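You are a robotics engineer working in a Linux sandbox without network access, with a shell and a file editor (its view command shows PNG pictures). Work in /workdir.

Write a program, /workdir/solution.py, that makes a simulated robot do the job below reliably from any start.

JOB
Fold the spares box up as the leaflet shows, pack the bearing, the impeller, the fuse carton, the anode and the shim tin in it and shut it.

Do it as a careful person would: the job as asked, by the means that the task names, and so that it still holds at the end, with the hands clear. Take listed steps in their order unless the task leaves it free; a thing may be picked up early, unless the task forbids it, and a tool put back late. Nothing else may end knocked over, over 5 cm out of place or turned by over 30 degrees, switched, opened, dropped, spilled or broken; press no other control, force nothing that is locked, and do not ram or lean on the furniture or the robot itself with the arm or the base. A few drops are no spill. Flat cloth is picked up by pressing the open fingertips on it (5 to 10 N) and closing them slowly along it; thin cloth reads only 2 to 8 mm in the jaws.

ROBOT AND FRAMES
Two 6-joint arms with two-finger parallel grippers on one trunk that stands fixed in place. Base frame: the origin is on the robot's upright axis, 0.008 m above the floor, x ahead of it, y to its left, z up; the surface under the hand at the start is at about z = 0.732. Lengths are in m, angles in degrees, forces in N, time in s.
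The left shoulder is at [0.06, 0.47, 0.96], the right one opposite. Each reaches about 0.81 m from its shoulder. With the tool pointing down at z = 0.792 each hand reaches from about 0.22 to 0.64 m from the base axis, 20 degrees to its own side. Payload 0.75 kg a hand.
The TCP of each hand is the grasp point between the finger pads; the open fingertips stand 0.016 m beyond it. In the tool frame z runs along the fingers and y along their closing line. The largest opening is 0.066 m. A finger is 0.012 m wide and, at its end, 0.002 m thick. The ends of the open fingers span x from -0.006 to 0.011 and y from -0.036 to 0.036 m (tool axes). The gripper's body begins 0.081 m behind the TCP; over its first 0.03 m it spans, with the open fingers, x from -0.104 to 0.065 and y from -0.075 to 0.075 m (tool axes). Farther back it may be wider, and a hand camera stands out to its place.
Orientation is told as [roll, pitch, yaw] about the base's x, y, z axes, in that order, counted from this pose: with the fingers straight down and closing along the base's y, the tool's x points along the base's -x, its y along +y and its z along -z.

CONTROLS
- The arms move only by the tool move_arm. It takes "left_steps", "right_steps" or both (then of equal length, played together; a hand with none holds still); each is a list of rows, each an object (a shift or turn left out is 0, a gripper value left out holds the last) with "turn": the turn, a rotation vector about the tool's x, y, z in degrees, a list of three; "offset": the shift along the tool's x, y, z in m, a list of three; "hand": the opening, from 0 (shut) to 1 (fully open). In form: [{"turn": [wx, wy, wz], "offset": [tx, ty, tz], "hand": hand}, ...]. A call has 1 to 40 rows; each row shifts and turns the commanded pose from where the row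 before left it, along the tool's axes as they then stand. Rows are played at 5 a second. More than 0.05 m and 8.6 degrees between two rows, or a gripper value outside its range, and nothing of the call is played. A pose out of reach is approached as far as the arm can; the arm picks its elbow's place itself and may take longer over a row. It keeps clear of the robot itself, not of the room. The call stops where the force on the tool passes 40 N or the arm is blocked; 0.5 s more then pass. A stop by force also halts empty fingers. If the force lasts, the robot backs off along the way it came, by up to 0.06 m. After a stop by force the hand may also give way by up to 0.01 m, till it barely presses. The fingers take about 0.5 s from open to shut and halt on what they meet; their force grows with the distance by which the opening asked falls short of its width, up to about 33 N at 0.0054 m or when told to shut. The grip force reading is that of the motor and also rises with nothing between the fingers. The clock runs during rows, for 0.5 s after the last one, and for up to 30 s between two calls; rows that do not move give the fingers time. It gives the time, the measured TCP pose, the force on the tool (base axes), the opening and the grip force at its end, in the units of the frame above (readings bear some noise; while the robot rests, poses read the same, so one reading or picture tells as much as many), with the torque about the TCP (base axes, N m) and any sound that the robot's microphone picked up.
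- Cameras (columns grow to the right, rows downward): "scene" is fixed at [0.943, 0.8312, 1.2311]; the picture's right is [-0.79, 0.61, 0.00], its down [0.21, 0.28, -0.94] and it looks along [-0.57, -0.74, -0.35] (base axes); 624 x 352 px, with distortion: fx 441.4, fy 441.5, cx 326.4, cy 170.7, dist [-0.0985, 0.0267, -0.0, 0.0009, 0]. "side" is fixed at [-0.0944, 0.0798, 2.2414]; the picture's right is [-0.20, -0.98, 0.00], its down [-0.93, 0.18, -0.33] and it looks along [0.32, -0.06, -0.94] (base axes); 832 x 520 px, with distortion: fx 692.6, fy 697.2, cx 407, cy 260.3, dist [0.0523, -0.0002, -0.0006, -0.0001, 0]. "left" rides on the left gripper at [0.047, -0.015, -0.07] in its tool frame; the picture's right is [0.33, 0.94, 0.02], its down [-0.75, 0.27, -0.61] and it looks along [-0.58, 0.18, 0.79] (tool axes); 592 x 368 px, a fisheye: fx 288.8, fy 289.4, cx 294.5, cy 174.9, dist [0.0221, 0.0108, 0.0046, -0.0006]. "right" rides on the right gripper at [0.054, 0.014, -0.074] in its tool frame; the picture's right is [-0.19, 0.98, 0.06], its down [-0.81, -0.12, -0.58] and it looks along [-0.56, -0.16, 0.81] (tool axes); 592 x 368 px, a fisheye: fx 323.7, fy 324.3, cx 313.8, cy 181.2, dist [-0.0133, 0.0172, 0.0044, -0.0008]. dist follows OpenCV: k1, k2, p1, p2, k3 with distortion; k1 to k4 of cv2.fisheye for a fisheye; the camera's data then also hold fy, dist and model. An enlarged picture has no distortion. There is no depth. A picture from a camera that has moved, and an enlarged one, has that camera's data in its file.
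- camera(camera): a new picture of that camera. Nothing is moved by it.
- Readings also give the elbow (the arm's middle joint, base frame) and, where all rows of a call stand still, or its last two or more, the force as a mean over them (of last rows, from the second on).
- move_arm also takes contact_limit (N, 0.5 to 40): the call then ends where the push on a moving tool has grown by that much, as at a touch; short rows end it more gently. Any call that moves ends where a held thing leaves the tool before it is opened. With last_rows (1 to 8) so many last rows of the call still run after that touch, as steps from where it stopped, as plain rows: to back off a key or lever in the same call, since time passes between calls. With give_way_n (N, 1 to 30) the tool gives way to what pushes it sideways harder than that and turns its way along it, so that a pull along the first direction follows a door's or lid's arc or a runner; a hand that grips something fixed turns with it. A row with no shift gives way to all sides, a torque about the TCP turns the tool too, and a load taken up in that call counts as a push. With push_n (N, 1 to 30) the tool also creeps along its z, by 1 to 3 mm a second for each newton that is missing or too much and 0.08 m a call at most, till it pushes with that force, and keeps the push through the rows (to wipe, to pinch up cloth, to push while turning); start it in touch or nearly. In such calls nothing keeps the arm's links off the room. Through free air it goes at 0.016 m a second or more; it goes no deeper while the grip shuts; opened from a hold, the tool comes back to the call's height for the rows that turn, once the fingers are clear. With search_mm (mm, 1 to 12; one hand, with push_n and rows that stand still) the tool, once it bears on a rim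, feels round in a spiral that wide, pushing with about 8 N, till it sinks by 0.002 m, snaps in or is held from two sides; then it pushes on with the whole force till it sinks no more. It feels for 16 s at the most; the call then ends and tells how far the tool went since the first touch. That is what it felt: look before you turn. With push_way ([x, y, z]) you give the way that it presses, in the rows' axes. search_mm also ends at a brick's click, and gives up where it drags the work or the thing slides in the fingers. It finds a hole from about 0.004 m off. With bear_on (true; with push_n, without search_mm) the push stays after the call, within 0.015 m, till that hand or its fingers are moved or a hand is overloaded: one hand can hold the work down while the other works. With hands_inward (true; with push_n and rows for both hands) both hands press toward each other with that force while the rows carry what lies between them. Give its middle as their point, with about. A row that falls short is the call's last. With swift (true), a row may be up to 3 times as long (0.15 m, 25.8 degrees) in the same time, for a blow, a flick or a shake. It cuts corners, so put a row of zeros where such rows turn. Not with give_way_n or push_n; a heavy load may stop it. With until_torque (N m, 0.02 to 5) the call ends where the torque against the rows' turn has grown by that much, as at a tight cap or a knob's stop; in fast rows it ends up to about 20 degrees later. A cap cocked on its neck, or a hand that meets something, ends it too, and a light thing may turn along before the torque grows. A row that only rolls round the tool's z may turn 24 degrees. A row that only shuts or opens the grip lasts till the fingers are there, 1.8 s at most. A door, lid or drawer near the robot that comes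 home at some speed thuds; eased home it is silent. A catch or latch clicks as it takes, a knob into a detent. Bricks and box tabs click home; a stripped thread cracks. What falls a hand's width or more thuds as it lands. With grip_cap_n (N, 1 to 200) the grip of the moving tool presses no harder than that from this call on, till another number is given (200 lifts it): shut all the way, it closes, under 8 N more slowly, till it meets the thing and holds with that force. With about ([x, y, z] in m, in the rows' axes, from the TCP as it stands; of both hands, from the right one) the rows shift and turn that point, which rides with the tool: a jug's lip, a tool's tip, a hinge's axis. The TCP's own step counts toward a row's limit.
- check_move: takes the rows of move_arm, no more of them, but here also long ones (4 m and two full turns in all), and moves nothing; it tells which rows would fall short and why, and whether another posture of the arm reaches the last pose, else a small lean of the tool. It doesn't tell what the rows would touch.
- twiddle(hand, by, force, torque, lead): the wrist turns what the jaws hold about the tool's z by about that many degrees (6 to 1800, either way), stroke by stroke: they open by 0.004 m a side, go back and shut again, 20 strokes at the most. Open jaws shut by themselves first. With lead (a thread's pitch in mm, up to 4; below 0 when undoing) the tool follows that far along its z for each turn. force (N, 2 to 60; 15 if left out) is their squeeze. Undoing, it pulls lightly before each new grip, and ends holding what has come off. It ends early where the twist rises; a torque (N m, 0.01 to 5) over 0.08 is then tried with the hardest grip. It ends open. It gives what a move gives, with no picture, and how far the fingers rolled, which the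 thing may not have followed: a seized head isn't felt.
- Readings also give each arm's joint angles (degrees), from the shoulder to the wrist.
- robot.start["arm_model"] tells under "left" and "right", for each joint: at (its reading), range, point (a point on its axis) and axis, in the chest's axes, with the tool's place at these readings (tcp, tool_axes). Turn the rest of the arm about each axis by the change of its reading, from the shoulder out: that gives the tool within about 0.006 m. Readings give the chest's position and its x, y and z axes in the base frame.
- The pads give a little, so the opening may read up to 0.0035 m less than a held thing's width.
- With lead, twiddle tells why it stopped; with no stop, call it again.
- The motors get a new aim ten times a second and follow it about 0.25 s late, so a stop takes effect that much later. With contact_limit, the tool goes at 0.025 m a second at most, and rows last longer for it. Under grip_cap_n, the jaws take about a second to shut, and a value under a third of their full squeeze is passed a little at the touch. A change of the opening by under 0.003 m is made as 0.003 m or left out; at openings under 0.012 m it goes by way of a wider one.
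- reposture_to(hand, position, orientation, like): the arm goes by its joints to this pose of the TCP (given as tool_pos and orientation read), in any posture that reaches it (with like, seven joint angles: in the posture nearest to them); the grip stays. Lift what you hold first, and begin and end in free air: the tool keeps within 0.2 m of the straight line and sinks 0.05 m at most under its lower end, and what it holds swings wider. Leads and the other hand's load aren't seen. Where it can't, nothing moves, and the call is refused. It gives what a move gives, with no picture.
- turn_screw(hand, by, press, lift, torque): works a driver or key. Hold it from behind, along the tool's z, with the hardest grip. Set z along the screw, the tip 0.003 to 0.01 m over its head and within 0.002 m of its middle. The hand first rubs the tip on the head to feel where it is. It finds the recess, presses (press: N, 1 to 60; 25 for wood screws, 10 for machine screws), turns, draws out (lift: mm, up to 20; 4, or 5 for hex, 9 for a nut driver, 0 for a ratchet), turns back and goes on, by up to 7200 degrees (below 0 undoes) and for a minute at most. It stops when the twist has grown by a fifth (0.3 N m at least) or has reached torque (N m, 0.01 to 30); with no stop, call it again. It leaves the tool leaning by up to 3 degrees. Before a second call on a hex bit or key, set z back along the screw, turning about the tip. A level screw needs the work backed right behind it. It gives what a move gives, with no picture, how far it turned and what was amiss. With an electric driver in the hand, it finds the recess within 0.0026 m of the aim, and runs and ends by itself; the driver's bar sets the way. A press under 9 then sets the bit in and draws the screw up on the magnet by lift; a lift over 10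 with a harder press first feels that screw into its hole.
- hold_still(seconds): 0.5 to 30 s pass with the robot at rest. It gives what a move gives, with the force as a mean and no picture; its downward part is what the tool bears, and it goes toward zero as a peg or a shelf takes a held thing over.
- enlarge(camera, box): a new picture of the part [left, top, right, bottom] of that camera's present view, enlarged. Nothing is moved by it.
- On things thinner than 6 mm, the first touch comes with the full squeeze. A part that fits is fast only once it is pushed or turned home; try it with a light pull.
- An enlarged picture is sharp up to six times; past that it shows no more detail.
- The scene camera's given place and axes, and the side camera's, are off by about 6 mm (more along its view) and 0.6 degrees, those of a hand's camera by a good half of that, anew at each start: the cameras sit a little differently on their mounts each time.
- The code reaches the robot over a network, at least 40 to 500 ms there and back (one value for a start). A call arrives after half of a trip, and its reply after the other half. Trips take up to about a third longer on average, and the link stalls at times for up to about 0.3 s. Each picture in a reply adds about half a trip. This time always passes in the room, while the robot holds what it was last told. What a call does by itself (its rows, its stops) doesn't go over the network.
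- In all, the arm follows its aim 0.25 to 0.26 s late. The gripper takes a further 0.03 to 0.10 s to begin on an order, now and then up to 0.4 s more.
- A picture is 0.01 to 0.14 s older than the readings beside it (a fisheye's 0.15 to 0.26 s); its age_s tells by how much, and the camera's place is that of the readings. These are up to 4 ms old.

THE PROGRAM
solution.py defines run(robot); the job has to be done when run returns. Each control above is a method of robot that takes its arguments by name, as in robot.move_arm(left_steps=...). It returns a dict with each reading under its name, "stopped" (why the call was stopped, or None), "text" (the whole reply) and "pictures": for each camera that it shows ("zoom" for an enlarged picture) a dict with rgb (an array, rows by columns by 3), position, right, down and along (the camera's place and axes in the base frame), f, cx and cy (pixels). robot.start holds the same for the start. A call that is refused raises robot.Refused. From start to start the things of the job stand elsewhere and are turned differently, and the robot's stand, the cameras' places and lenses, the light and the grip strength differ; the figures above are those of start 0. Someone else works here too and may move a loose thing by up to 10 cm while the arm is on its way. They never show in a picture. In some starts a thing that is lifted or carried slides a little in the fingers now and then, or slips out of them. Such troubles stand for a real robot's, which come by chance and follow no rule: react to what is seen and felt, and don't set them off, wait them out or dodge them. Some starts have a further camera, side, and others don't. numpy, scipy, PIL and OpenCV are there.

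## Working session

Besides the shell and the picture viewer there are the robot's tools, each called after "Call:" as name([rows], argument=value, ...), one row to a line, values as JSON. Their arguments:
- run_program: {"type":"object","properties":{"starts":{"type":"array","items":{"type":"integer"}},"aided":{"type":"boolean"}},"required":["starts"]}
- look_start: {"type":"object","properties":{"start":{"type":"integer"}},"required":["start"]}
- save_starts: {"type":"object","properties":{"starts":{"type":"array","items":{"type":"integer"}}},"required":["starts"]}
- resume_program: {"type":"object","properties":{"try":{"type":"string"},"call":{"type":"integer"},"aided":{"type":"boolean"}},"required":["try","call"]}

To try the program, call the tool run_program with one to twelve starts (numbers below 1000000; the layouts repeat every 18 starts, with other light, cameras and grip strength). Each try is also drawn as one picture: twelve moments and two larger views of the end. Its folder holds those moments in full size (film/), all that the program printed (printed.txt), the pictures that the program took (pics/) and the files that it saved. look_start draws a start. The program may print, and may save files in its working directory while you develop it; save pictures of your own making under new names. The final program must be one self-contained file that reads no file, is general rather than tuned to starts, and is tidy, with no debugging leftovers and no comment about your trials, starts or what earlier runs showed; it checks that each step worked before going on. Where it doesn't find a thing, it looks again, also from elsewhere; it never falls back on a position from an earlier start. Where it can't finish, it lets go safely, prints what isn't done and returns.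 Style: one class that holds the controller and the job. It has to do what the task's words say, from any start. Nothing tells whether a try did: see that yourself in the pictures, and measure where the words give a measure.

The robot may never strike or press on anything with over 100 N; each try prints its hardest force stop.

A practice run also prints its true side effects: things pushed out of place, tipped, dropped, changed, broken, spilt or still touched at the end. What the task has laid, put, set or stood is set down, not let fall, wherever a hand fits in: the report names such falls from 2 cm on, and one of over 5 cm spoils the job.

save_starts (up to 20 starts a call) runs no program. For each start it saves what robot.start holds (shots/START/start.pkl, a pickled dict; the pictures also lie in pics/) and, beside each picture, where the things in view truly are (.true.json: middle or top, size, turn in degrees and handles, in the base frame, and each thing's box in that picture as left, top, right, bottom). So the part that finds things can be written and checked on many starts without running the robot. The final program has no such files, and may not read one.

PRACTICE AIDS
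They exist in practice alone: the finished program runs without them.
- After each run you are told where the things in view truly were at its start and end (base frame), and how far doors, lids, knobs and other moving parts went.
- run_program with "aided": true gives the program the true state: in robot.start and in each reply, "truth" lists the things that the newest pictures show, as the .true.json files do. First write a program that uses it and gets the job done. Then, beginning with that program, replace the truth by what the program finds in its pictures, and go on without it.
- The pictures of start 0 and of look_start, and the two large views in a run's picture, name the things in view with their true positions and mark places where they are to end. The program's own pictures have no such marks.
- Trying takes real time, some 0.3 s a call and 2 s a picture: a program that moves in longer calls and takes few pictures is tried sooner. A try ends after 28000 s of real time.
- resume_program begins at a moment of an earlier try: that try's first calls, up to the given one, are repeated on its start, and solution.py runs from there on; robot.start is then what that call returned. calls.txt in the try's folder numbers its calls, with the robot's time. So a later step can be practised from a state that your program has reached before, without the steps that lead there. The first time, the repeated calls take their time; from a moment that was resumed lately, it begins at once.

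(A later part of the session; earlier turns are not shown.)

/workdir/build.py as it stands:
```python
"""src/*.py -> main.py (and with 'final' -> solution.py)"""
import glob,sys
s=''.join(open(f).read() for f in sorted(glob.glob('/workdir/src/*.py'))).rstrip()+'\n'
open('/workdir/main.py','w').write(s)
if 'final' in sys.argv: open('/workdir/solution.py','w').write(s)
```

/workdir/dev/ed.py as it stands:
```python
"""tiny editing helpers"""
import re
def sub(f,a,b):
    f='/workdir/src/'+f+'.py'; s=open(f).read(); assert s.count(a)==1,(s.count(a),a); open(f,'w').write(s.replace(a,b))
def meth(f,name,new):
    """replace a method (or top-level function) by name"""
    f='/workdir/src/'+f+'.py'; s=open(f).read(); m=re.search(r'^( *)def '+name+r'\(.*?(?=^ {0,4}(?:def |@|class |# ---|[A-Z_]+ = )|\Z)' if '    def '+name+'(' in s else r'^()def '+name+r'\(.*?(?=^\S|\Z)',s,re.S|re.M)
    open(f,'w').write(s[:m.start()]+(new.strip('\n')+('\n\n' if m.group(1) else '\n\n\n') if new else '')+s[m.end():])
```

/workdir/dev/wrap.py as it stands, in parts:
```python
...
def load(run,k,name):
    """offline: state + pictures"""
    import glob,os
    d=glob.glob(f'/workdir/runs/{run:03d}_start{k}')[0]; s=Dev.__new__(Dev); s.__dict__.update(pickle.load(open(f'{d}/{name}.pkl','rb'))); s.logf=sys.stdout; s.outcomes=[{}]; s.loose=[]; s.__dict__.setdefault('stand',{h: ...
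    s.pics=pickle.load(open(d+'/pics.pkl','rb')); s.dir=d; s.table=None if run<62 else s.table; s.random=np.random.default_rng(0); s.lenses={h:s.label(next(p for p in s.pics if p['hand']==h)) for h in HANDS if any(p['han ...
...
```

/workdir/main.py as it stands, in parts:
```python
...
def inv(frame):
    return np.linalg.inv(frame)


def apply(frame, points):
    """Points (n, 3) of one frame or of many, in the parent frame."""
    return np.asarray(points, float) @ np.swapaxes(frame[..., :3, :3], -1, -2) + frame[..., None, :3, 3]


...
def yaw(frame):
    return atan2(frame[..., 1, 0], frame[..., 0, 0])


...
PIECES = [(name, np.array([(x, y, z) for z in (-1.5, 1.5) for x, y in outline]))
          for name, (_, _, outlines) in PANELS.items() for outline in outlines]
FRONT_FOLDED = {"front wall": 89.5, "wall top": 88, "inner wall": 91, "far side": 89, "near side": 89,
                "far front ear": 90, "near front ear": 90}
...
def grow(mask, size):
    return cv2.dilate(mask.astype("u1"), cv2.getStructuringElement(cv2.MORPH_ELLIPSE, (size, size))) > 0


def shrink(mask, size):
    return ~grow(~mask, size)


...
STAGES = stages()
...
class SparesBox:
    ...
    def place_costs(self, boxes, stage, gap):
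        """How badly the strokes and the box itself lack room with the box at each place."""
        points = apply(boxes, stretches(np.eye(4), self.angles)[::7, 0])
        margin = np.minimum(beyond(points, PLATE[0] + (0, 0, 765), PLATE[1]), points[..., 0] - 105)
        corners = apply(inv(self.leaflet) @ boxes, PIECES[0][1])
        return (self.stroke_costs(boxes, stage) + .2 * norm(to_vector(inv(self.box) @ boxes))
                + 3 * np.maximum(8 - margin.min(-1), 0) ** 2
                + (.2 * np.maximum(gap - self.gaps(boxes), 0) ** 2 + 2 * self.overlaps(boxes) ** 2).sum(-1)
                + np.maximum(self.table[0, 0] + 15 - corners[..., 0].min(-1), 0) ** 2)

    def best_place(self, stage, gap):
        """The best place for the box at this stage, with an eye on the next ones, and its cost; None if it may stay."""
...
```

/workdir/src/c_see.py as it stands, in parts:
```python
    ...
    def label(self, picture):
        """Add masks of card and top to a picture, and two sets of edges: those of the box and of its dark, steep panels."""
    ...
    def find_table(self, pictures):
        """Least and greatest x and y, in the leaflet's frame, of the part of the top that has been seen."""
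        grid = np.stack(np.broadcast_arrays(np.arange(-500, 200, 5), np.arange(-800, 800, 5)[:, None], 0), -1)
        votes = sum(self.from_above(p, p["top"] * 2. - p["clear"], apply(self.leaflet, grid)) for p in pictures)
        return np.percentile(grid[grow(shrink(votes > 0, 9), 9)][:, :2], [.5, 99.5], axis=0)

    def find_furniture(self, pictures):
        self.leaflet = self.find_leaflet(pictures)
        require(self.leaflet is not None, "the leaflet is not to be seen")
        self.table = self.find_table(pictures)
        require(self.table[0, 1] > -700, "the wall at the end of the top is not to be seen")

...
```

View /tmp/m.png

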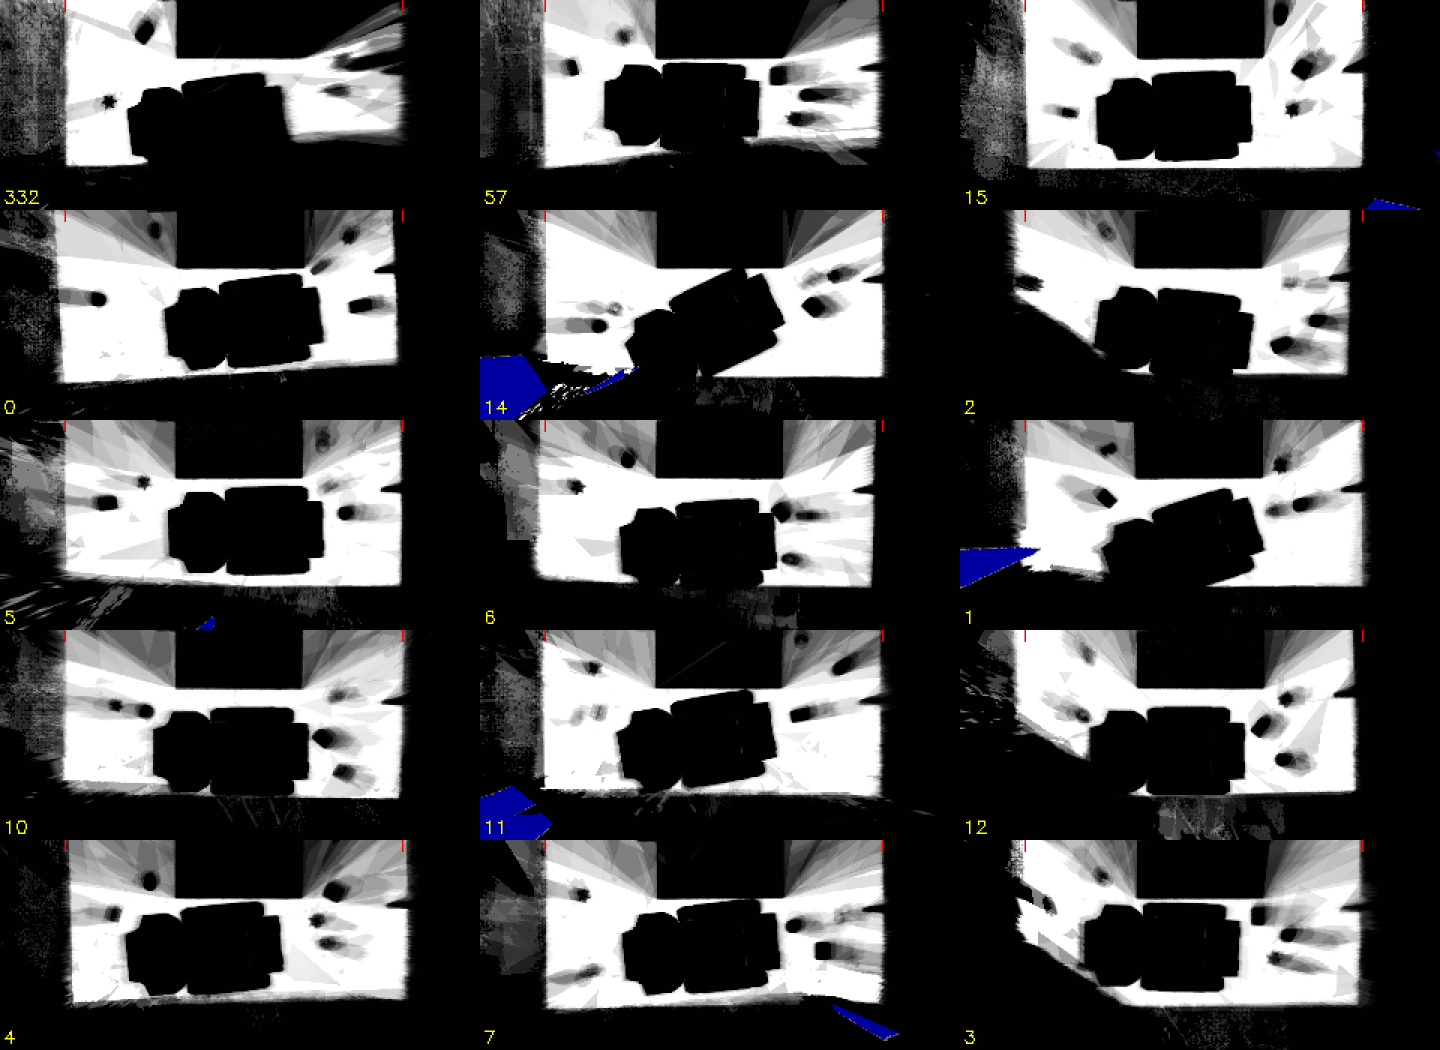

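```bash
cd /workdir && python3 - <<'E'
import sys; sys.path.insert(0,'dev')
from wrap import *
V=pickle.load(open('/tmp/V.pkl','rb'))
grid = np.stack(np.broadcast_arrays(np.arange(-500, 200, 5), np.arange(-800, 800, 5)[:, None], 0), -1)
for k,(v,seen,card) in V.items():
    top=(v+seen)/2
    print(k,*[np.percentile(grid[grow(shrink(top*f-seen > 0, 9), 9)][:, :2], [.5, 99.5], axis=0).ravel()[[0,1,3]] for f in (2,1.6,1.4)])
E
sed -n 200,237p src/a_strokes.py; sed -n 14,58p src/a_strokes.py; sed -n 126,200p src/a_strokes.py; sed -n 320,400p src/e_job.py
```

```text
(104, 332) [-350. -525.  580.] [-350. -520.  575.] [-345. -515.  575.]
(83, 57) [-350. -525.  585.] [-345. -525.  580.] [-345. -520.  580.]
(66, 15) [-360. -540.  580.] [-360. -540.  580.] [-360. -540.  575.]
(62, 0) [-365.6 -520.   605. ] [-365. -515.  605.] [-365. -515.  600.]
(62, 14) [-355. -540.  580.] [-355. -540.  575.] [-355. -540.  575.]
(62, 2) [-345. -490.  610.] [-345. -490.  605.] [-340. -485.  605.]
(62, 5) [-350. -535.  580.] [-350. -535.  575.] [-350. -535.  575.]
(62, 6) [-350. -505.  605.] [-350. -505.  600.] [-350. -500.  600.]
(61, 1) [-355. -540.  585.] [-350. -535.  580.] [-350. -535.  580.]
(61, 10) [-355. -540.  585.] [-355. -535.  580.] [-355. -535.  580.]
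(61, 11) [-350. -535.  585.] [-345. -530.  585.] [-345. -530.  585.]
(61, 12) [-340. -515.  610.] [-340. -515.  610.] [-340. -510.  605.]
(61, 4) [-330. -555.  560.] [-330. -555.  555.] [-330. -550.  555.]
(61, 7) [-355. -540.  575.] [-355. -540.  575.] [-355. -535.  570.]
(60, 3) [-355. -530.  590.] [-355. -530.  590.] [-350. -525.  585.]
    openings, lean = norm(upper - lower), -atan2(*(upper - lower).T[:0:-1])
    return variants(lambda heading: tool(*upper.T, 0, lean, heading, openings / 2 * cos(heading)), (0, 180)), openings


def stages():
    """For each panel in turn, the strokes that fold it: each as the jaws' opening and the variants for either hand."""
    needs, lid = {}, lid_frame(30, 2)
    for g, name in SIDES.items():
        needs[name + " side"] = [(JAWS, dict.fromkeys(HANDS, straddle(name + " side"))),
                                 (JAWS, {hand: side_sweep(g, end) for hand, end in ENDS.items()}),
                                 *[(JAWS, {hand: side_pin(g, end)}) for hand, end in ENDS.items()]]
    needs["near side"].append((JAWS, dict.fromkeys(HANDS, side_grip((20, -20, 35, -35), (45, 0)))))
    for hand, ear in ((RIGHT, " front ear"), (LEFT, " back ear")):
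        pin = JAWS, {OTHER[hand]: PINS[OTHER[hand]]}
        for g, name in SIDES.items():
            needs[name + ear] = [(JAWS, {hand: ear_sweep(g, ENDS[hand])}), (45, {hand: ear_pinch(g, ENDS[hand])}), pin]
        if hand == RIGHT:
            needs["front wall"] = [(JAWS, {RIGHT: straddle("wall top")}), (40, {RIGHT: wall_lift()}), pin]
            needs["inner wall"] = [(JAWS, {RIGHT: roll_over()}), (JAWS, {LEFT: side_grip()})]
    needs["back wall"] = [(30, {LEFT: lid_lift()}), (30, {RIGHT: wall_grip()})]
    for g, name in SIDES.items():
        needs[name + " wing"] = [(20, {LEFT: wing_lift(g, lid)}), (30, {LEFT: wing_pinch(g, lid)}), (JAWS, {RIGHT: BACK_PIN})]
    needs["flap"] = [(20, {LEFT: flap_fold(30, 2, 0)}), (JAWS, {RIGHT: BACK_PIN})]
    needs["lid"] = [(30, {LEFT: lid_push()}), (45, {RIGHT: flap_tuck()[0]}), (JAWS, {RIGHT: BACKSTOP}),
                    *[(50, {hand: variants(lambda x, heading: tool(0, 0, [8, 70], x, 22 * end, heading), (0, -12), (90, -90))})
                      for hand, end in ENDS.items()]]
    return needs


STAGES = stages()


# ---------------------------------------------------------------- the spares

# A way in which a spare may lie: its size, the least turn that leaves it the same to the jaws, and its top face
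# as rounded bars (half length, half width, corner radius, direction, tint) painted over each other.
Shape = namedtuple("Shape", "length width height period face")



def holding(xs, ys, leans, headings):
    """Both open fingertips come down on the card."""
    return variants(lambda x, y, lean, heading: tool(x, y, [75, 17, 5], 0, lean, heading), xs, ys, leans, headings)


PINS = {LEFT: holding((0, 20, -20), (50,), (28, 38), (90, -90)), RIGHT: holding((0,), (-20,), (-27, -18), (-90,))}
ENDS = {RIGHT: -1, LEFT: 1}  # the end of the box at which each hand works
BACK_PIN = holding((0,), (62,), (-25, -35), (-90, -75))
BACKSTOP = variants(lambda heading: tool(0, [-135, -85], [60, 40], 0, -55, heading), (90, -90))
LID_PAT = variants(lambda lean, heading: tool(0, -58, [100, 49], 0, lean, heading), (-10, 0), (-90, 90))


def side_pin(g, end):
    return holding((-15 * g, 12 - 13 * g), (55 * end,), (30 * end, 40 * end), (-90, 90))


def wall_grip(leans=(0,), headings=(0, 180)):
    """The fingers come down on both faces of the finished front wall."""
    return variants(lambda lean, x, heading: tool(x, -78.4, [75, 22], 0, lean, heading), leans, (0, -30, 30), headings)


STRADDLE_REACH = {"far side": 49, "near side": 49, "wall top": 54.6}


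def straddle(panel):
    """One fingertip pins the card inside a crease, and the other lifts the panel by its edge."""
    inside = 62 - STRADDLE_REACH[panel]
    return variants(lambda along, g: CREASE[panel] @ tool(-inside, along, 4, [0, 3, -38], 0, 90 * g, 33 * g),
                    (0, -20, 20) if panel == "wall top" else (0, -30, 30, -60, 60), SIDES)


def straddle_stroke(panel, upright, roll):
    """Poses and openings of a whole straddle; it starts rolled so that the outer fingertip lies below the card's face."""
    reach, local = STRADDLE_REACH[panel], FROM_CREASE[panel] @ upright
    g, pinned = np.sign(local[1, 0]), 59.5 - reach
    up, down = np.r_[roll + np.arange(4), np.linspace(5, 37, 7)], np.linspace(32, 5, 5)
    spans = np.sqrt(reach ** 2 - (2 + pinned * sin(up)) ** 2) + pinned * cos(up)
    spans = np.r_[[JAWS] * 3, spans, np.linspace(spans[-1] + 4, JAWS, 5)]
    inside = pinned + np.r_[[3] * 3, 4, 3, 2, 1, 1 + .15 * up[4:], .1 * down]
    z = np.r_[60, 14, [4] * 5, [3] * 12]
    poses = CREASE[panel] @ tool(-inside, local[1, 3], z, -np.r_[[roll] * 3, up, down], 0, 90 * g, g * spans / 2)
    return poses, spans - np.r_[[0] * 3, 5, [8] * 10, [0] * 5]

        y[:6], z[:6] = (-85, -80, -72, -58, -46, -42), (115, 75, 54, 52, 52, 54)
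    return tool(x, y, z, lean_x, lean_y, heading, opening / 2)[None]


def lid_lift():
    """The jaws take the flap of the tipped box and swing the lid and the back wall upright."""
    def stroke(lean):
        back = np.array([10, 22, 36, 50, 64, 78, 91, 75, 58, 42, 42])
        lid = np.array([26, 12, 10, 9, 9, 9, 9, 6, 3, 0, 0])
        y = np.array([294, 299, 300, 300, 300, 300, 300, 298, 296, 294, 350])
        taken = at(0, -6, -2) @ tipped(19) @ lid_frame(-2, -1) @ tool(0, [380, 350, 294], [60, 0, 0], 0, 94)
        return np.concatenate([taken, lid_frame(back, lid) @ tool(0, y, 0, 0, 90 + lean * back / 90)])
    return variants(stroke, (22, 32, 42))


def wing_frame(g, lid, angle):
    return lid @ at(92 * g) @ ry(-g * np.asarray(angle))


def wing_lift(g, lid, start=0):
    """From the flap's side the jaws take a wing by its faces and break its crease."""
    angles, y = [start, start, 25, 40, 60, 75, 88, 70, 48, 48], np.r_[345, [251] * 8, 345]
    return variants(lambda splay, heading: wing_frame(g, lid, angles) @ at(27 * g, y) @ rz(-g * splay)
                    @ tool(0, 0, 0, 0, 90, heading), (8, 0, 20), (90 + 90 * g, 90 - 90 * g))


WING_PINCH = np.array([(45, 345, 10, 24), (45, 246, 10, 24), (26, 246, 14, 28), (14, 246, 21, 35), (0, 246, 25, 38),
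                       (-14, 246, 25, 36), (-25, 246, 21, 29), (-32, 246, 15, 21), (-34, 246, 8, 13),
                       (-30, 246, 1.5, 3)])


def wing_pinch(g, lid):
    """The upper finger takes a wing on over, till the jaws press it flat against the lid."""
    outward, y, above, opening = WING_PINCH.T
    return variants(lambda splay, heading: lid @ at(g * (92 + outward), y, above - opening / 2) @ rz(splay)
                    @ tool(0, 0, 0, 0, 90, heading), (0, -12, 12), (0, 180))


def flap_fold(back, lid, start):
    """The jaws take the flap by its faces and turn it in, letting the lid sink meanwhile."""
    angles = np.array([start, start, 25, 40, 60, 80, 95, 108, 85, 55, 55])
    sunk = np.array([0, 0, .1, .2, .3, .4, .45, .5, .3, 0, 0])
    frames = lid_frame(back * (1 - sunk), lid) @ at(0, 283.8) @ rx(angles)
    return variants(lambda x, heading: frames @ tool(x, np.r_[65, [14] * 9, 65], 0, 0, 90, heading), (0, 30, -30), (0, 180))


# Angles of back wall and lid, how far from its crease the upper finger pushes the lid, and the hand's lean.
LID_PUSH = np.array([(14, 0, 260, 72), (15, 0, 200, 72), (17, 0, 140, 72), (30, 0, 135, 76), (50, 2, 115, 70),
                     (70, 4, 90, 62), (90, 6, 62, 55), (92, 25, 57, 53), (92, 45, 55, 50), (92, 62, 56, 37)])


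def lid_push():
    """The upper finger raises the lid and tips it over the box; the lower one ends behind the back wall."""
    back, lid, lever, lean = LID_PUSH.T
    tips = (lid_frame(back, lid) @ at(0, 130.9 + lever, -3))[:, :3, 3].T
    opening = np.interp(back, [30, 70], [0, JAWS])
    return variants(lambda x, heading: at(x) @ tool(*tips, 0, lean, heading, -opening / 2 * cos(heading)),
                    (0, 30, -30), (0, 180))


# Slope of the lid, angle of the flap, the lower finger's place on it, and an allowance for the arm's give.
FLAP_TUCK = np.array([(44, 45, 29, 0), (32, 48, 29, 0), (22, 53, 29, 0), (22, 65, 29, 2), (22, 80, 29, 5), (21, 95, 29, 9),
                      (19, 104, 29, 12), (15, 104, 29, 12), (10.5, 102, 29, 12), (10, 65, 29, 4), (8, 30, 40, 0),
                      (4, 5, 40, 0), (0, -8, 40, 0)])


def flap_tuck():
    """With a fingertip on either side of the flap's crease, the jaws bend it in and take it down behind the front wall.

    The openings are given as well.
    """
    slope, angle, lever, give = FLAP_TUCK.T
    crease = at(0, give) @ lid_frame(88, 92 - slope) @ at(0, 283.8)
    upper, lower = (crease @ at(0, -20, -1.5))[:, :3, 3], (crease @ rx(angle) @ at(0, lever, -1.5))[:, :3, 3]
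    openings, lean = norm(upper - lower), -atan2(*(upper - lower).T[:0:-1])
    def raise_back_wall(self):
        if self.angles["back wall"] > 20:
            return
        self.begin("back wall", "lid", "flap")
        self.let_go()
        path = self.choose(LEFT, lid_lift(), 30)
        self.travel(LEFT, path[0])
        on = self.take_wall(tipped(20))
        self.go(RIGHT, tipped(20) @ on)
        try:
            self.go(LEFT, path[1:3], step=20)
            self.take_sheet()
            self.go(RIGHT, tipped(8) @ on)
            self.go(LEFT, path[3])
        finally:
            self.go(RIGHT, on)
        self.grip(RIGHT, 30)
        self.hold(RIGHT, holding((0,), (35,), (-25, -35), (-90, -70)), 25)
        self.go(LEFT, path[4:9], step=20)
        try:
            self.go(LEFT, path[9], step=20, contact_limit=18)
        except RuntimeError:  # the ears have stopped the wall early, which also ends the other hand's press
            self.press(RIGHT, 25)
        self.go(LEFT, path[10:-1], step=20)
        self.grip(LEFT, 40)
        self.go(LEFT, path[-1], step=20)
        self.rise(RIGHT, 75)
        self.look(LEFT, {"back wall": 34, "lid": 0, "flap": -9})
        require(self.angles["back wall"] > 20, "the back wall has not stayed up")

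    def open_lid(self):
        return lid_frame(self.angles["back wall"], self.angles["lid"])

    def look_at_lid(self, expected):
        self.look(LEFT, {**expected, **{name: self.angles[name] for name in ("back wall", "lid")}})

    def fold_wing(self, g):
        wing = SIDES[g] + " wing"
        self.begin(wing, "back wall", "lid")
        if self.angles[wing] < 25:
            self.hold(RIGHT, BACK_PIN, 27)
            path = self.choose(LEFT, wing_lift(g, self.open_lid(), self.angles[wing]), 20)
            self.travel(LEFT, path[0], 45)
            self.go(LEFT, path[1], step=20)
            self.take_sheet()
            self.go(LEFT, path[2:-1])
            self.grip(LEFT, 22)
            self.go(LEFT, path[-1], step=20)
            self.look_at_lid({wing: 40})
        self.hold(RIGHT, BACK_PIN, 27)
        path, openings = self.choose(LEFT, wing_pinch(g, self.open_lid()), 30), WING_PINCH[:, 3]
        self.travel(LEFT, path[0], openings[0])
        self.go(LEFT, path[1], step=20)
        self.go(LEFT, path[2:], openings[2:], step=6, grip_cap_n=200)
        doubled = self.grip(LEFT, 0) > 3.2
        self.grip(LEFT, 16)
        self.go(LEFT, at(*21 * self.open_lid()[:3, 2]) @ path[-1], [JAWS], step=5)
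        self.go(LEFT, path[0] @ inv(path[1]) @ self.aimed(LEFT), step=20)
        self.look_at_lid({wing: 94})
        require(doubled and self.angles[wing] > 86, f"the {wing} has not stayed in")

    def fold_flap(self):
        self.begin("flap", "back wall", "lid")
        self.hold(RIGHT, BACK_PIN, 27)
        path = self.choose(LEFT, flap_fold(self.angles["back wall"], self.angles["lid"], self.angles["flap"]), 20)
        self.travel(LEFT, path[0], 45)
        self.go(LEFT, path[1], step=20)
        self.take_sheet()
        self.go(LEFT, path[2:-1])
        self.grip(LEFT, 26)
        self.go(LEFT, path[-1], step=20)
        self.rise(RIGHT, 75)
        self.look_at_lid({"flap": 53})
        require(self.angles["flap"] > 38, "the flap has not stayed in")

    # ------------------------------------------------------------ packing and shutting

    def lid_gap(self, reach):
        """How clear a spare with these extents keeps of the wings, the back ears and the flap of the shut box."""
        far, near = (89 + 41 * cos(np.clip(self.angles[name + " wing"], 92, 104)) for name in SIDES.values())
        return ((far, 76, near, 67) - reach[..., ::len(COMPASS) // 4]).min(-1)
```

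```bash
cd /workdir && python3 - <<'E'
import sys; sys.path.insert(0,'dev')
from ed import *
sub('c_see','p["top"] * 2. - p["clear"], apply(self.leaflet, grid)','p["top"] * 1.5 - p["clear"], apply(self.leaflet, grid)')
sub('e_job','''        corners = apply(inv(self.leaflet) @ boxes, PIECES[0][1])
''','''        x, y, _ = np.moveaxis(apply(inv(self.leaflet) @ boxes, PIECES[0][1]), -1, 0)
        overhang = np.maximum(self.table[0, 0] + 15 - x, y + 65 - self.table[1, 1]).max(-1)  # the lid weighs on the left
''')
sub('e_job','''                + np.maximum(self.table[0, 0] + 15 - corners[..., 0].min(-1), 0) ** 2)''','''                + np.maximum(overhang, 0) ** 2)''')
E
python3 build.py; cat > /tmp/pl.py <<'E'
import sys; sys.path.insert(0,'/workdir/dev')
from wrap import *
s=load(104,332,'d90')
P=[p for p in s.pics if p['n']<=s.n][:26]; s.table=None
P=[s.label(p) for p in P]
s.find_furniture(P[:8]); print(s.leaflet[:2,3],yaw(s.leaflet),s.table.ravel())
s.find_furniture(P); print(s.leaflet[:2,3],yaw(s.leaflet),s.table.ravel())
print({n:p[:2,3] for n,p in s.spares.items()}, s.box[:2,3])
sp=s.spares; s.spares={}
done={'far side':{'far side':80},'near side':{'near side':80},'far front ear':{'far front ear':92},'near front ear':{'near front ear':92},'front wall':{'front wall':40,'wall top':17},'inner wall':FRONT_FOLDED,'far back ear':{'far back ear':92},'near back ear':{'near back ear':92},'back wall':{'back wall':30},'far wing':{'far wing':94},'near wing':{'near wing':94},'flap':{'flap':50},'lid':{}}
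for st in STAGES:
    b,c=s.best_place(st,35)
    if b is not None: s.box=b
    y=apply(inv(s.leaflet)@s.box,PIECES[0][1])[:,1].max()
    print(st,b is not None,s.box[:2,3],round(yaw(s.box)),round(c),'edge',round(s.table[1,1]-y))
    s.angles.update(done[st])
E
python3 /tmp/pl.py
```

```text
[ 443. -476.] -11.0 [-350. -180.  195.  575.]
[ 443. -479.] -11.0 [-345. -520.  195.  575.]
{'fuse carton': array([ 582.3, -186. ]), 'anode': array([ 368.4, -737.9]), 'bearing': array([ 280.1, -700. ]), 'shim tin': array([ 347.9, -859.6]), 'impeller': array([ 520.1, -785.2])} [ 250.9 -399.5]
far side True [ 357.3 -109. ] -4 62 edge 136
near side True [380.3 -98.7] -12 5 edge 130
far front ear False [380.3 -98.7] -12 0 edge 130
near front ear False [380.3 -98.7] -12 1 edge 130
front wall False [380.3 -98.7] -12 0 edge 130
inner wall True [377.7 -96.8] 5 3 edge 108
far back ear False [377.7 -96.8] 5 0 edge 108
near back ear False [377.7 -96.8] 5 0 edge 108
back wall False [377.7 -96.8] 5 0 edge 108
far wing False [377.7 -96.8] 5 0 edge 108
near wing False [377.7 -96.8] 5 10 edge 108
flap False [377.7 -96.8] 5 0 edge 108
lid False [377.7 -96.8] 5 0 edge 108
```

```bash
cd /workdir && python3 build.py final && cp solution.py solution_105.py && rm -rf src_105 && cp -r src src_105; cat > dev/stands.py <<'E'
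import json,glob,os,collections
import numpy as np
R=collections.defaultdict(lambda: collections.defaultdict(list))
ran={int(d.split('start')[1]) for d in os.listdir('/workdir/runs') if int(d[:3])>=83}
for k in sorted(int(x) for x in os.listdir('/workdir/shots')):
    T={}
    for f in glob.glob(f'/workdir/shots/{k}/pics/*.true.json'):
        for t in json.load(open(f))['things']: T[t['name']]=t
    if 'spares box' in T:
        b=T['spares box']
        R[k%18][(*[round(100*v) for v in b['centre'][:2]],round(b['yaw']))].append(k)
for L in sorted(R):
    print(L,*[f"{p}:{len(v) if len(v)>4 else v}{'*' if ran&set(v) else ''}" for p,v in R[L].items()])
E
python3 dev/stands.py
```

```text
0 (32, -24, 0):16 (36, -49, 0):[54, 126, 180]* (31, -44, 0):[144]*
1 (32, -11, 26):5 (42, -9, 26):[145, 163]*
2 (39, -6, 30):[2, 128, 146, 182] (46, -7, 30):[56, 74, 92, 164]*
3 (42, 1, 35):[3, 75, 129, 147] (30, -29, -10):[57, 93, 165, 183]*
4 (33, -8, 2):5 (33, -8, 3):[76, 94, 112, 184]
5 (36, -23, 7):8
6 (36, -11, 14):7 (32, -16, 14):[114]*
7 (34, -16, 1):8
8 (25, -15, -4):18
9 (38, -10, 21):8
10 (30, -16, 4):7
11 (34, -14, 10):7
12 (38, -7, 35):7
13 (34, -24, -4):[13, 67] (29, -19, -4):[85, 121, 157]* (39, -19, -4):[139, 175]*
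14 (35, -22, 31):7
15 (43, -10, 5):9*
16 (35, -12, 5):7
17 (38, 0, 34):7
```

Call:
save_starts(starts=[1000,1001,1002,1003,1004,1005,1006,1007,1008,1009,1010,1011,1012,1013,1014,1015,1016,1017,1018,1019])

```text
shots/1000: start.pkl, pics/000_scene.true.json, pics/000_right.true.json, pics/000_left.true.json, pics/000_side.true.json
shots/1001: start.pkl, pics/000_scene.true.json, pics/000_right.true.json, pics/000_left.true.json, pics/000_side.true.json
shots/1002: start.pkl, pics/000_scene.true.json, pics/000_right.true.json, pics/000_left.true.json, pics/000_side.true.json
shots/1003: start.pkl, pics/000_scene.true.json, pics/000_right.true.json, pics/000_left.true.json, pics/000_side.true.json
shots/1004: start.pkl, pics/000_scene.true.json, pics/000_right.true.json, pics/000_left.true.json, pics/000_side.true.json
shots/1005: start.pkl, pics/000_scene.true.json, pics/000_right.true.json, pics/000_left.true.json, pics/000_side.true.json
shots/1006: start.pkl, pics/000_scene.true.json, pics/000_right.true.json, pics/000_left.true.json, pics/000_side.true.json
shots/1007: start.pkl, pics/000_scene.true.json, pics/000_right.true.json, pics/000_left.true.json, pics/000_side.true.json
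shots/1008: start.pkl, pics/000_scene.true.json, pics/000_right.true.json, pics/000_left.true.json, pics/000_side.true.json
shots/1009: start.pkl, pics/000_scene.true.json, pics/000_right.true.json, pics/000_left.true.json, pics/000_side.true.json
shots/1010: start.pkl, pics/000_scene.true.json, pics/000_right.true.json, pics/000_left.true.json, pics/000_side.true.json
shots/1011: start.pkl, pics/000_scene.true.json, pics/000_right.true.json, pics/000_left.true.json, pics/000_side.true.json
shots/1012: start.pkl, pics/000_scene.true.json, pics/000_right.true.json, pics/000_left.true.json, pics/000_side.true.json
shots/1013: start.pkl, pics/000_scene.true.json, pics/000_right.true.json, pics/000_left.true.json, pics/000_side.true.json
shots/1014: start.pkl, pics/000_scene.true.json, pics/000_right.true.json, pics/000_left.true.json, pics/000_side.true.json
shots/1015: start.pkl, pics/000_scene.true.json, pics/000_right.true.json, pics/000_left.true.json, pics/000_side.true.json
shots/1016: start.pkl, pics/000_scene.true.json, pics/000_right.true.json, pics/000_left.true.json, pics/000_side.true.json
shots/1017: start.pkl, pics/000_scene.true.json, pics/000_right.true.json, pics/000_left.true.json, pics/000_side.true.json
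shots/1018: start.pkl, pics/000_scene.true.json, pics/000_right.true.json, pics/000_left.true.json, pics/000_side.true.json
shots/1019: start.pkl, pics/000_scene.true.json, pics/000_right.true.json, pics/000_left.true.json, pics/000_side.true.json
```

Call:
run_program(starts=[332,180,335,336,337,338,339,340,341,343,344,345])

```text
start 332: the program ran to its end; ended at 2111 s after 740 calls; force stops 0; side effects: none; picture: runs/107_start332/film.png
truly, at the start (base frame, m): spares box middle [0.254, -0.401, 0.751], turned -4.0 degrees; bearing middle [0.284, -0.702, 0.76], turned 117.0 degrees; spares box inside top [0.254, -0.399, 0.753], turned -4.0 degrees; impeller middle [0.387, -0.027, 0.76], turned 144.0 degrees; fuse carton middle [0.586, -0.186, 0.76], turned 133.0 degrees; anode middle [0.372, -0.739, 0.759], turned 162.0 degrees; shim tin middle [0.353, -0.86, 0.76], turned -105.0 degrees; spares box right side middle [0.375, -0.409, 0.751], turned to 0.0 degrees (shut 90.0, open 0.0); spares box back wall middle [0.261, -0.295, 0.751], turned to -0.0 degrees (shut 90.0, open 0.0); spares box lid flap middle [0.275, -0.098, 0.751], turned to 0.0 degrees (shut 90.0, open 0.0); spares box right back ear middle [0.382, -0.304, 0.751], turned to 0.0 degrees (shut 90.0, open 0.0); spares box front wall middle [0.246, -0.507, 0.751], turned to -0.0 degrees (shut 90.0, open 0.0); spares box right front ear middle [0.367, -0.516, 0.751], turned to -0.0 degrees (shut 90.0, open 0.0); spares box wall top middle [0.244, -0.535, 0.751], turned to -0.0 degrees (shut 90.0, open 0.0); spares box left side middle [0.133, -0.392, 0.751], turned to 0.0 degrees (shut 90.0, open 0.0); leaflet middle [0.541, -0.5, 0.882], turned -101.0 degrees
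truly, at the end (base frame, m): spares box middle [0.397, -0.096, 0.751], turned 10.0 degrees; bearing middle [0.354, -0.134, 0.763], turned 67.0 degrees; spares box inside top [0.396, -0.094, 0.753], turned 10.0 degrees; impeller middle [0.343, -0.072, 0.763], turned 116.0 degrees; fuse carton middle [0.445, -0.109, 0.763], turned 116.0 degrees; anode middle [0.392, -0.087, 0.762], turned 40.0 degrees; shim tin middle [0.436, -0.052, 0.763], turned 66.0 degrees; leaflet middle [0.555, -0.498, 0.882], turned -105.0 degrees; spares box wall top middle [0.41, -0.173, 0.8], turned to 89.5 degrees (shut 90.0, open 0.0); spares box front wall middle [0.411, -0.176, 0.776], turned to 89.4 degrees (shut 90.0, open 0.0); spares box inner wall middle [0.409, -0.169, 0.776], turned to 89.7 degrees (shut 90.0, open 0.0); spares box lid flap middle [0.409, -0.165, 0.778], turned to 86.3 degrees (shut 90.0, open 0.0); spares box left side middle [0.302, -0.112, 0.776], turned to 90.5 degrees (shut 90.0, open 0.0); spares box left lid wing middle [0.309, -0.107, 0.78], turned to 100.6 degrees (shut 90.0, open 0.0); spares box right front ear middle [0.476, -0.162, 0.776], turned to 89.6 degrees (shut 90.0, open 0.0); spares box lid middle [0.396, -0.089, 0.799], turned to 93.4 degrees (shut 90.0, open 0.0)
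truly, parts that move: spares box right side turns from 90 (shut) to 0 (open) degrees: 0 at the start, 0 to 139.8 on the way, 90.5 at the end; spares box back wall turns from 90 (shut) to 0 (open) degrees: -0 at the start, -0 to 90.7 on the way, 87.5 at the end; spares box lid flap turns from 90 (shut) to 0 (open) degrees: 0 at the start, -42 to 105.8 on the way, 86.3 at the end; spares box right back ear turns from 90 (shut) to 0 (open) degrees: 0 at the start, -10.8 to 172 on the way, 89.5 at the end; spares box front wall turns from 90 (shut) to 0 (open) degrees: -0 at the start, -0.1 to 91.3 on the way, 89.4 at the end; spares box right front ear turns from 90 (shut) to 0 (open) degrees: -0 at the start, -10.9 to 172 on the way, 89.6 at the end; spares box wall top turns from 90 (shut) to 0 (open) degrees: -0 at the start, -0 to 97.9 on the way, 89.5 at the end; spares box left side turns from 90 (shut) to 0 (open) degrees: 0 at the start, 0 to 140 on the way, 90.5 at the end
The box is packed and shut.

start 180: the program ran to its end; ended at 2337 s after 788 calls; force stops 3, the hardest at 40 N; side effects: none; picture: runs/107_start180/film.png
truly, at the start (base frame, m): spares box middle [0.359, -0.493, 0.741], turned 0.0 degrees; bearing middle [0.683, -0.162, 0.75], turned 98.0 degrees; spares box inside top [0.359, -0.491, 0.742], turned 0.0 degrees; impeller middle [0.6, -0.794, 0.75], turned -150.0 degrees; fuse carton middle [0.375, -0.813, 0.749], turned -85.0 degrees; anode middle [0.513, -0.687, 0.749], turned 122.0 degrees; shim tin middle [0.488, 0.048, 0.75], turned -106.0 degrees; spares box lid flap middle [0.357, -0.189, 0.741], turned to 0.0 degrees (shut 90.0, open 0.0); spares box back wall middle [0.358, -0.387, 0.741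], turned to -0.0 degrees (shut 90.0, open 0.0); spares box right back ear middle [0.479, -0.386, 0.741], turned to 0.0 degrees (shut 90.0, open 0.0); spares box lid middle [0.358, -0.286, 0.741], turned to 0.0 degrees (shut 90.0, open 0.0); spares box left back ear middle [0.237, -0.388, 0.741], turned to 0.0 degrees (shut 90.0, open 0.0); spares box right side middle [0.48, -0.492, 0.741], turned to 0.0 degrees (shut 90.0, open 0.0); spares box right lid wing middle [0.468, -0.282, 0.741], turned to 0.0 degrees (shut 90.0, open 0.0); spares box left lid wing middle [0.247, -0.283, 0.741], turned to 0.0 degrees (shut 90.0, open 0.0); spares box left side middle [0.238, -0.494, 0.741], turned to 0.0 degrees (shut 90.0, open 0.0)
truly, at the end (base frame, m): spares box middle [0.347, -0.106, 0.741], turned 14.0 degrees; bearing middle [0.306, -0.15, 0.753], turned 15.0 degrees; spares box inside top [0.347, -0.104, 0.742], turned 14.0 degrees; impeller middle [0.292, -0.083, 0.753], turned 58.0 degrees; fuse carton middle [0.397, -0.114, 0.752], turned -45.0 degrees; anode middle [0.346, -0.088, 0.752], turned 44.0 degrees; shim tin middle [0.389, -0.048, 0.753], turned -118.0 degrees; spares box wall top middle [0.366, -0.182, 0.79], turned to 89.9 degrees (shut 90.0, open 0.0); spares box left front ear middle [0.301, -0.198, 0.765], turned to 89.6 degrees (shut 90.0, open 0.0); spares box front wall middle [0.366, -0.185, 0.766], turned to 89.4 degrees (shut 90.0, open 0.0); spares box inner wall middle [0.365, -0.178, 0.766], turned to 89.3 degrees (shut 90.0, open 0.0); spares box lid flap middle [0.364, -0.174, 0.768], turned to 86.6 degrees (shut 90.0, open 0.0); spares box right front ear middle [0.431, -0.166, 0.765], turned to 89.6 degrees (shut 90.0, open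 0.0); spares box left lid wing middle [0.257, -0.123, 0.77], turned to 92.3 degrees (shut 90.0, open 0.0); spares box left side middle [0.254, -0.128, 0.766], turned to 90.7 degrees (shut 90.0, open 0.0); spares box lid middle [0.345, -0.099, 0.789], turned to 93.0 degrees (shut 90.0, open 0.0)
truly, parts that move: spares box lid flap turns from 90 (shut) to 0 (open) degrees: 0 at the start, -40.6 to 108.4 on the way, 86.6 at the end; spares box back wall turns from 90 (shut) to 0 (open) degrees: -0 at the start, -0.6 to 90.9 on the way, 87.5 at the end; spares box right back ear turns from 90 (shut) to 0 (open) degrees: 0 at the start, -14.5 to 172 on the way, 89.4 at the end; spares box lid turns from 90 (shut) to 0 (open) degrees: 0 at the start, -1.8 to 93 on the way, 93 at the end; spares box left back ear turns from 90 (shut) to 0 (open) degrees: 0 at the start, -22.9 to 172 on the way, 89.7 at the end; spares box right side turns from 90 (shut) to 0 (open) degrees: 0 at the start, 0 to 141.6 on the way, 90.2 at the end; spares box right lid wing turns from 90 (shut) to 0 (open) degrees: 0 at the start, 0 to 172 on the way, 93.1 at the end; spares box left lid wing turns from 90 (shut) to 0 (open) degrees: 0 at the start, 0 to 172 on the way, 92.3 at the end
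Trouble: stopped in row 16 (left hand): the force on the tool passed its limit at 40 N (the readings are from after the stop); the commanded pose is now the measured one
Trouble: stopped in row 15 (left hand): the force on the tool passed its limit at 40 N (the readings are from after the stop); the commanded pose is now the measured one
The box is packed and shut.

start 335: the program ran to its end; ended at 2039 s after 613 calls; force stops 0; side effects: none; picture: runs/107_start335/film.png
truly, at the start (base frame, m): spares box middle [0.341, -0.138, 0.735], turned 10.0 degrees; bearing middle [0.654, -0.41, 0.743], turned 45.0 degrees; spares box inside top [0.341, -0.137, 0.736], turned 10.0 degrees; impeller middle [0.564, 0.27, 0.744], turned 116.0 degrees; fuse carton middle [0.423, -0.412, 0.743], turned 103.0 degrees; anode middle [0.417, 0.25, 0.743], turned -15.0 degrees; shim tin middle [0.582, -0.545, 0.743], turned 35.0 degrees; spares box lid middle [0.304, 0.066, 0.735], turned to 0.0 degrees (shut 90.0, open 0.0); spares box inner wall middle [0.37, -0.297, 0.735], turned to -0.0 degrees (shut 90.0, open 0.0); spares box right lid wing middle [0.413, 0.089, 0.735], turned to 0.0 degrees (shut 90.0, open 0.0); spares box wall top middle [0.365, -0.27, 0.735], turned to -0.0 degrees (shut 90.0, open 0.0); spares box back wall middle [0.322, -0.034, 0.735], turned to -0.0 degrees (shut 90.0, open 0.0); spares box front wall middle [0.36, -0.243, 0.735], turned to -0.0 degrees (shut 90.0, open 0.0); spares box right back ear middle [0.442, -0.013, 0.735], turned to 0.0 degrees (shut 90.0, open 0.0); spares box right front ear middle [0.48, -0.222, 0.735], turned to -0.0 degrees (shut 90.0, open 0.0); spares box lid flap middle [0.287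, 0.161, 0.735], turned to 0.0 degrees (shut 90.0, open 0.0)
truly, at the end (base frame, m): spares box middle [0.371, -0.095, 0.735], turned 4.0 degrees; bearing middle [0.32, -0.132, 0.746], turned -128.0 degrees; spares box inside top [0.371, -0.093, 0.736], turned 4.0 degrees; impeller middle [0.325, -0.067, 0.747], turned 50.0 degrees; fuse carton middle [0.415, -0.117, 0.746], turned 64.0 degrees; anode middle [0.424, -0.056, 0.746], turned -72.0 degrees; shim tin middle [0.376, -0.094, 0.746], turned 131.0 degrees; spares box wall top middle [0.377, -0.173, 0.784], turned to 89.4 degrees (shut 90.0, open 0.0); spares box left front ear middle [0.309, -0.178, 0.759], turned to 89.6 degrees (shut 90.0, open 0.0); spares box front wall middle [0.377, -0.177, 0.759], turned to 89.4 degrees (shut 90.0, open 0.0); spares box inner wall middle [0.376, -0.169, 0.76], turned to 89.8 degrees (shut 90.0, open 0.0); spares box lid flap middle [0.376, -0.165, 0.763], turned to 87.0 degrees (shut 90.0, open 0.0); spares box right front ear middle [0.443, -0.168, 0.759], turned to 89.6 degrees (shut 90.0, open 0.0); spares box left lid wing middle [0.281, -0.098, 0.765], turned to 95.6 degrees (shut 90.0, open 0.0); spares box left side middle [0.274, -0.102, 0.759], turned to 89.6 degrees (shut 90.0, open 0.0); spares box lid middle [0.37, -0.088, 0.783], turned to 92.7 degrees (shut 90.0, open 0.0)
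truly, parts that move: spares box lid turns from 90 (shut) to 0 (open) degrees: 0 at the start, -2 to 92.7 on the way, 92.7 at the end; spares box inner wall turns from 90 (shut) to 0 (open) degrees: -0 at the start, -0 to 110.4 on the way, 89.8 at the end; spares box right lid wing turns from 90 (shut) to 0 (open) degrees: 0 at the start, 0 to 172 on the way, 97.6 at the end; spares box wall top turns from 90 (shut) to 0 (open) degrees: -0 at the start, -0 to 98.2 on the way, 89.4 at the end; spares box back wall turns from 90 (shut) to 0 (open) degrees: -0 at the start, -0 to 91 on the way, 87.5 at the end; spares box front wall turns from 90 (shut) to 0 (open) degrees: -0 at the start, -2.6 to 91.3 on the way, 89.4 at the end; spares box right back ear turns from 90 (shut) to 0 (open) degrees: 0 at the start, -9.9 to 172 on the way, 90 at the end; spares box right front ear turns from 90 (shut) to 0 (open) degrees: -0 at the start, -9.9 to 172 on the way, 89.6 at the end
The box is packed and shut.

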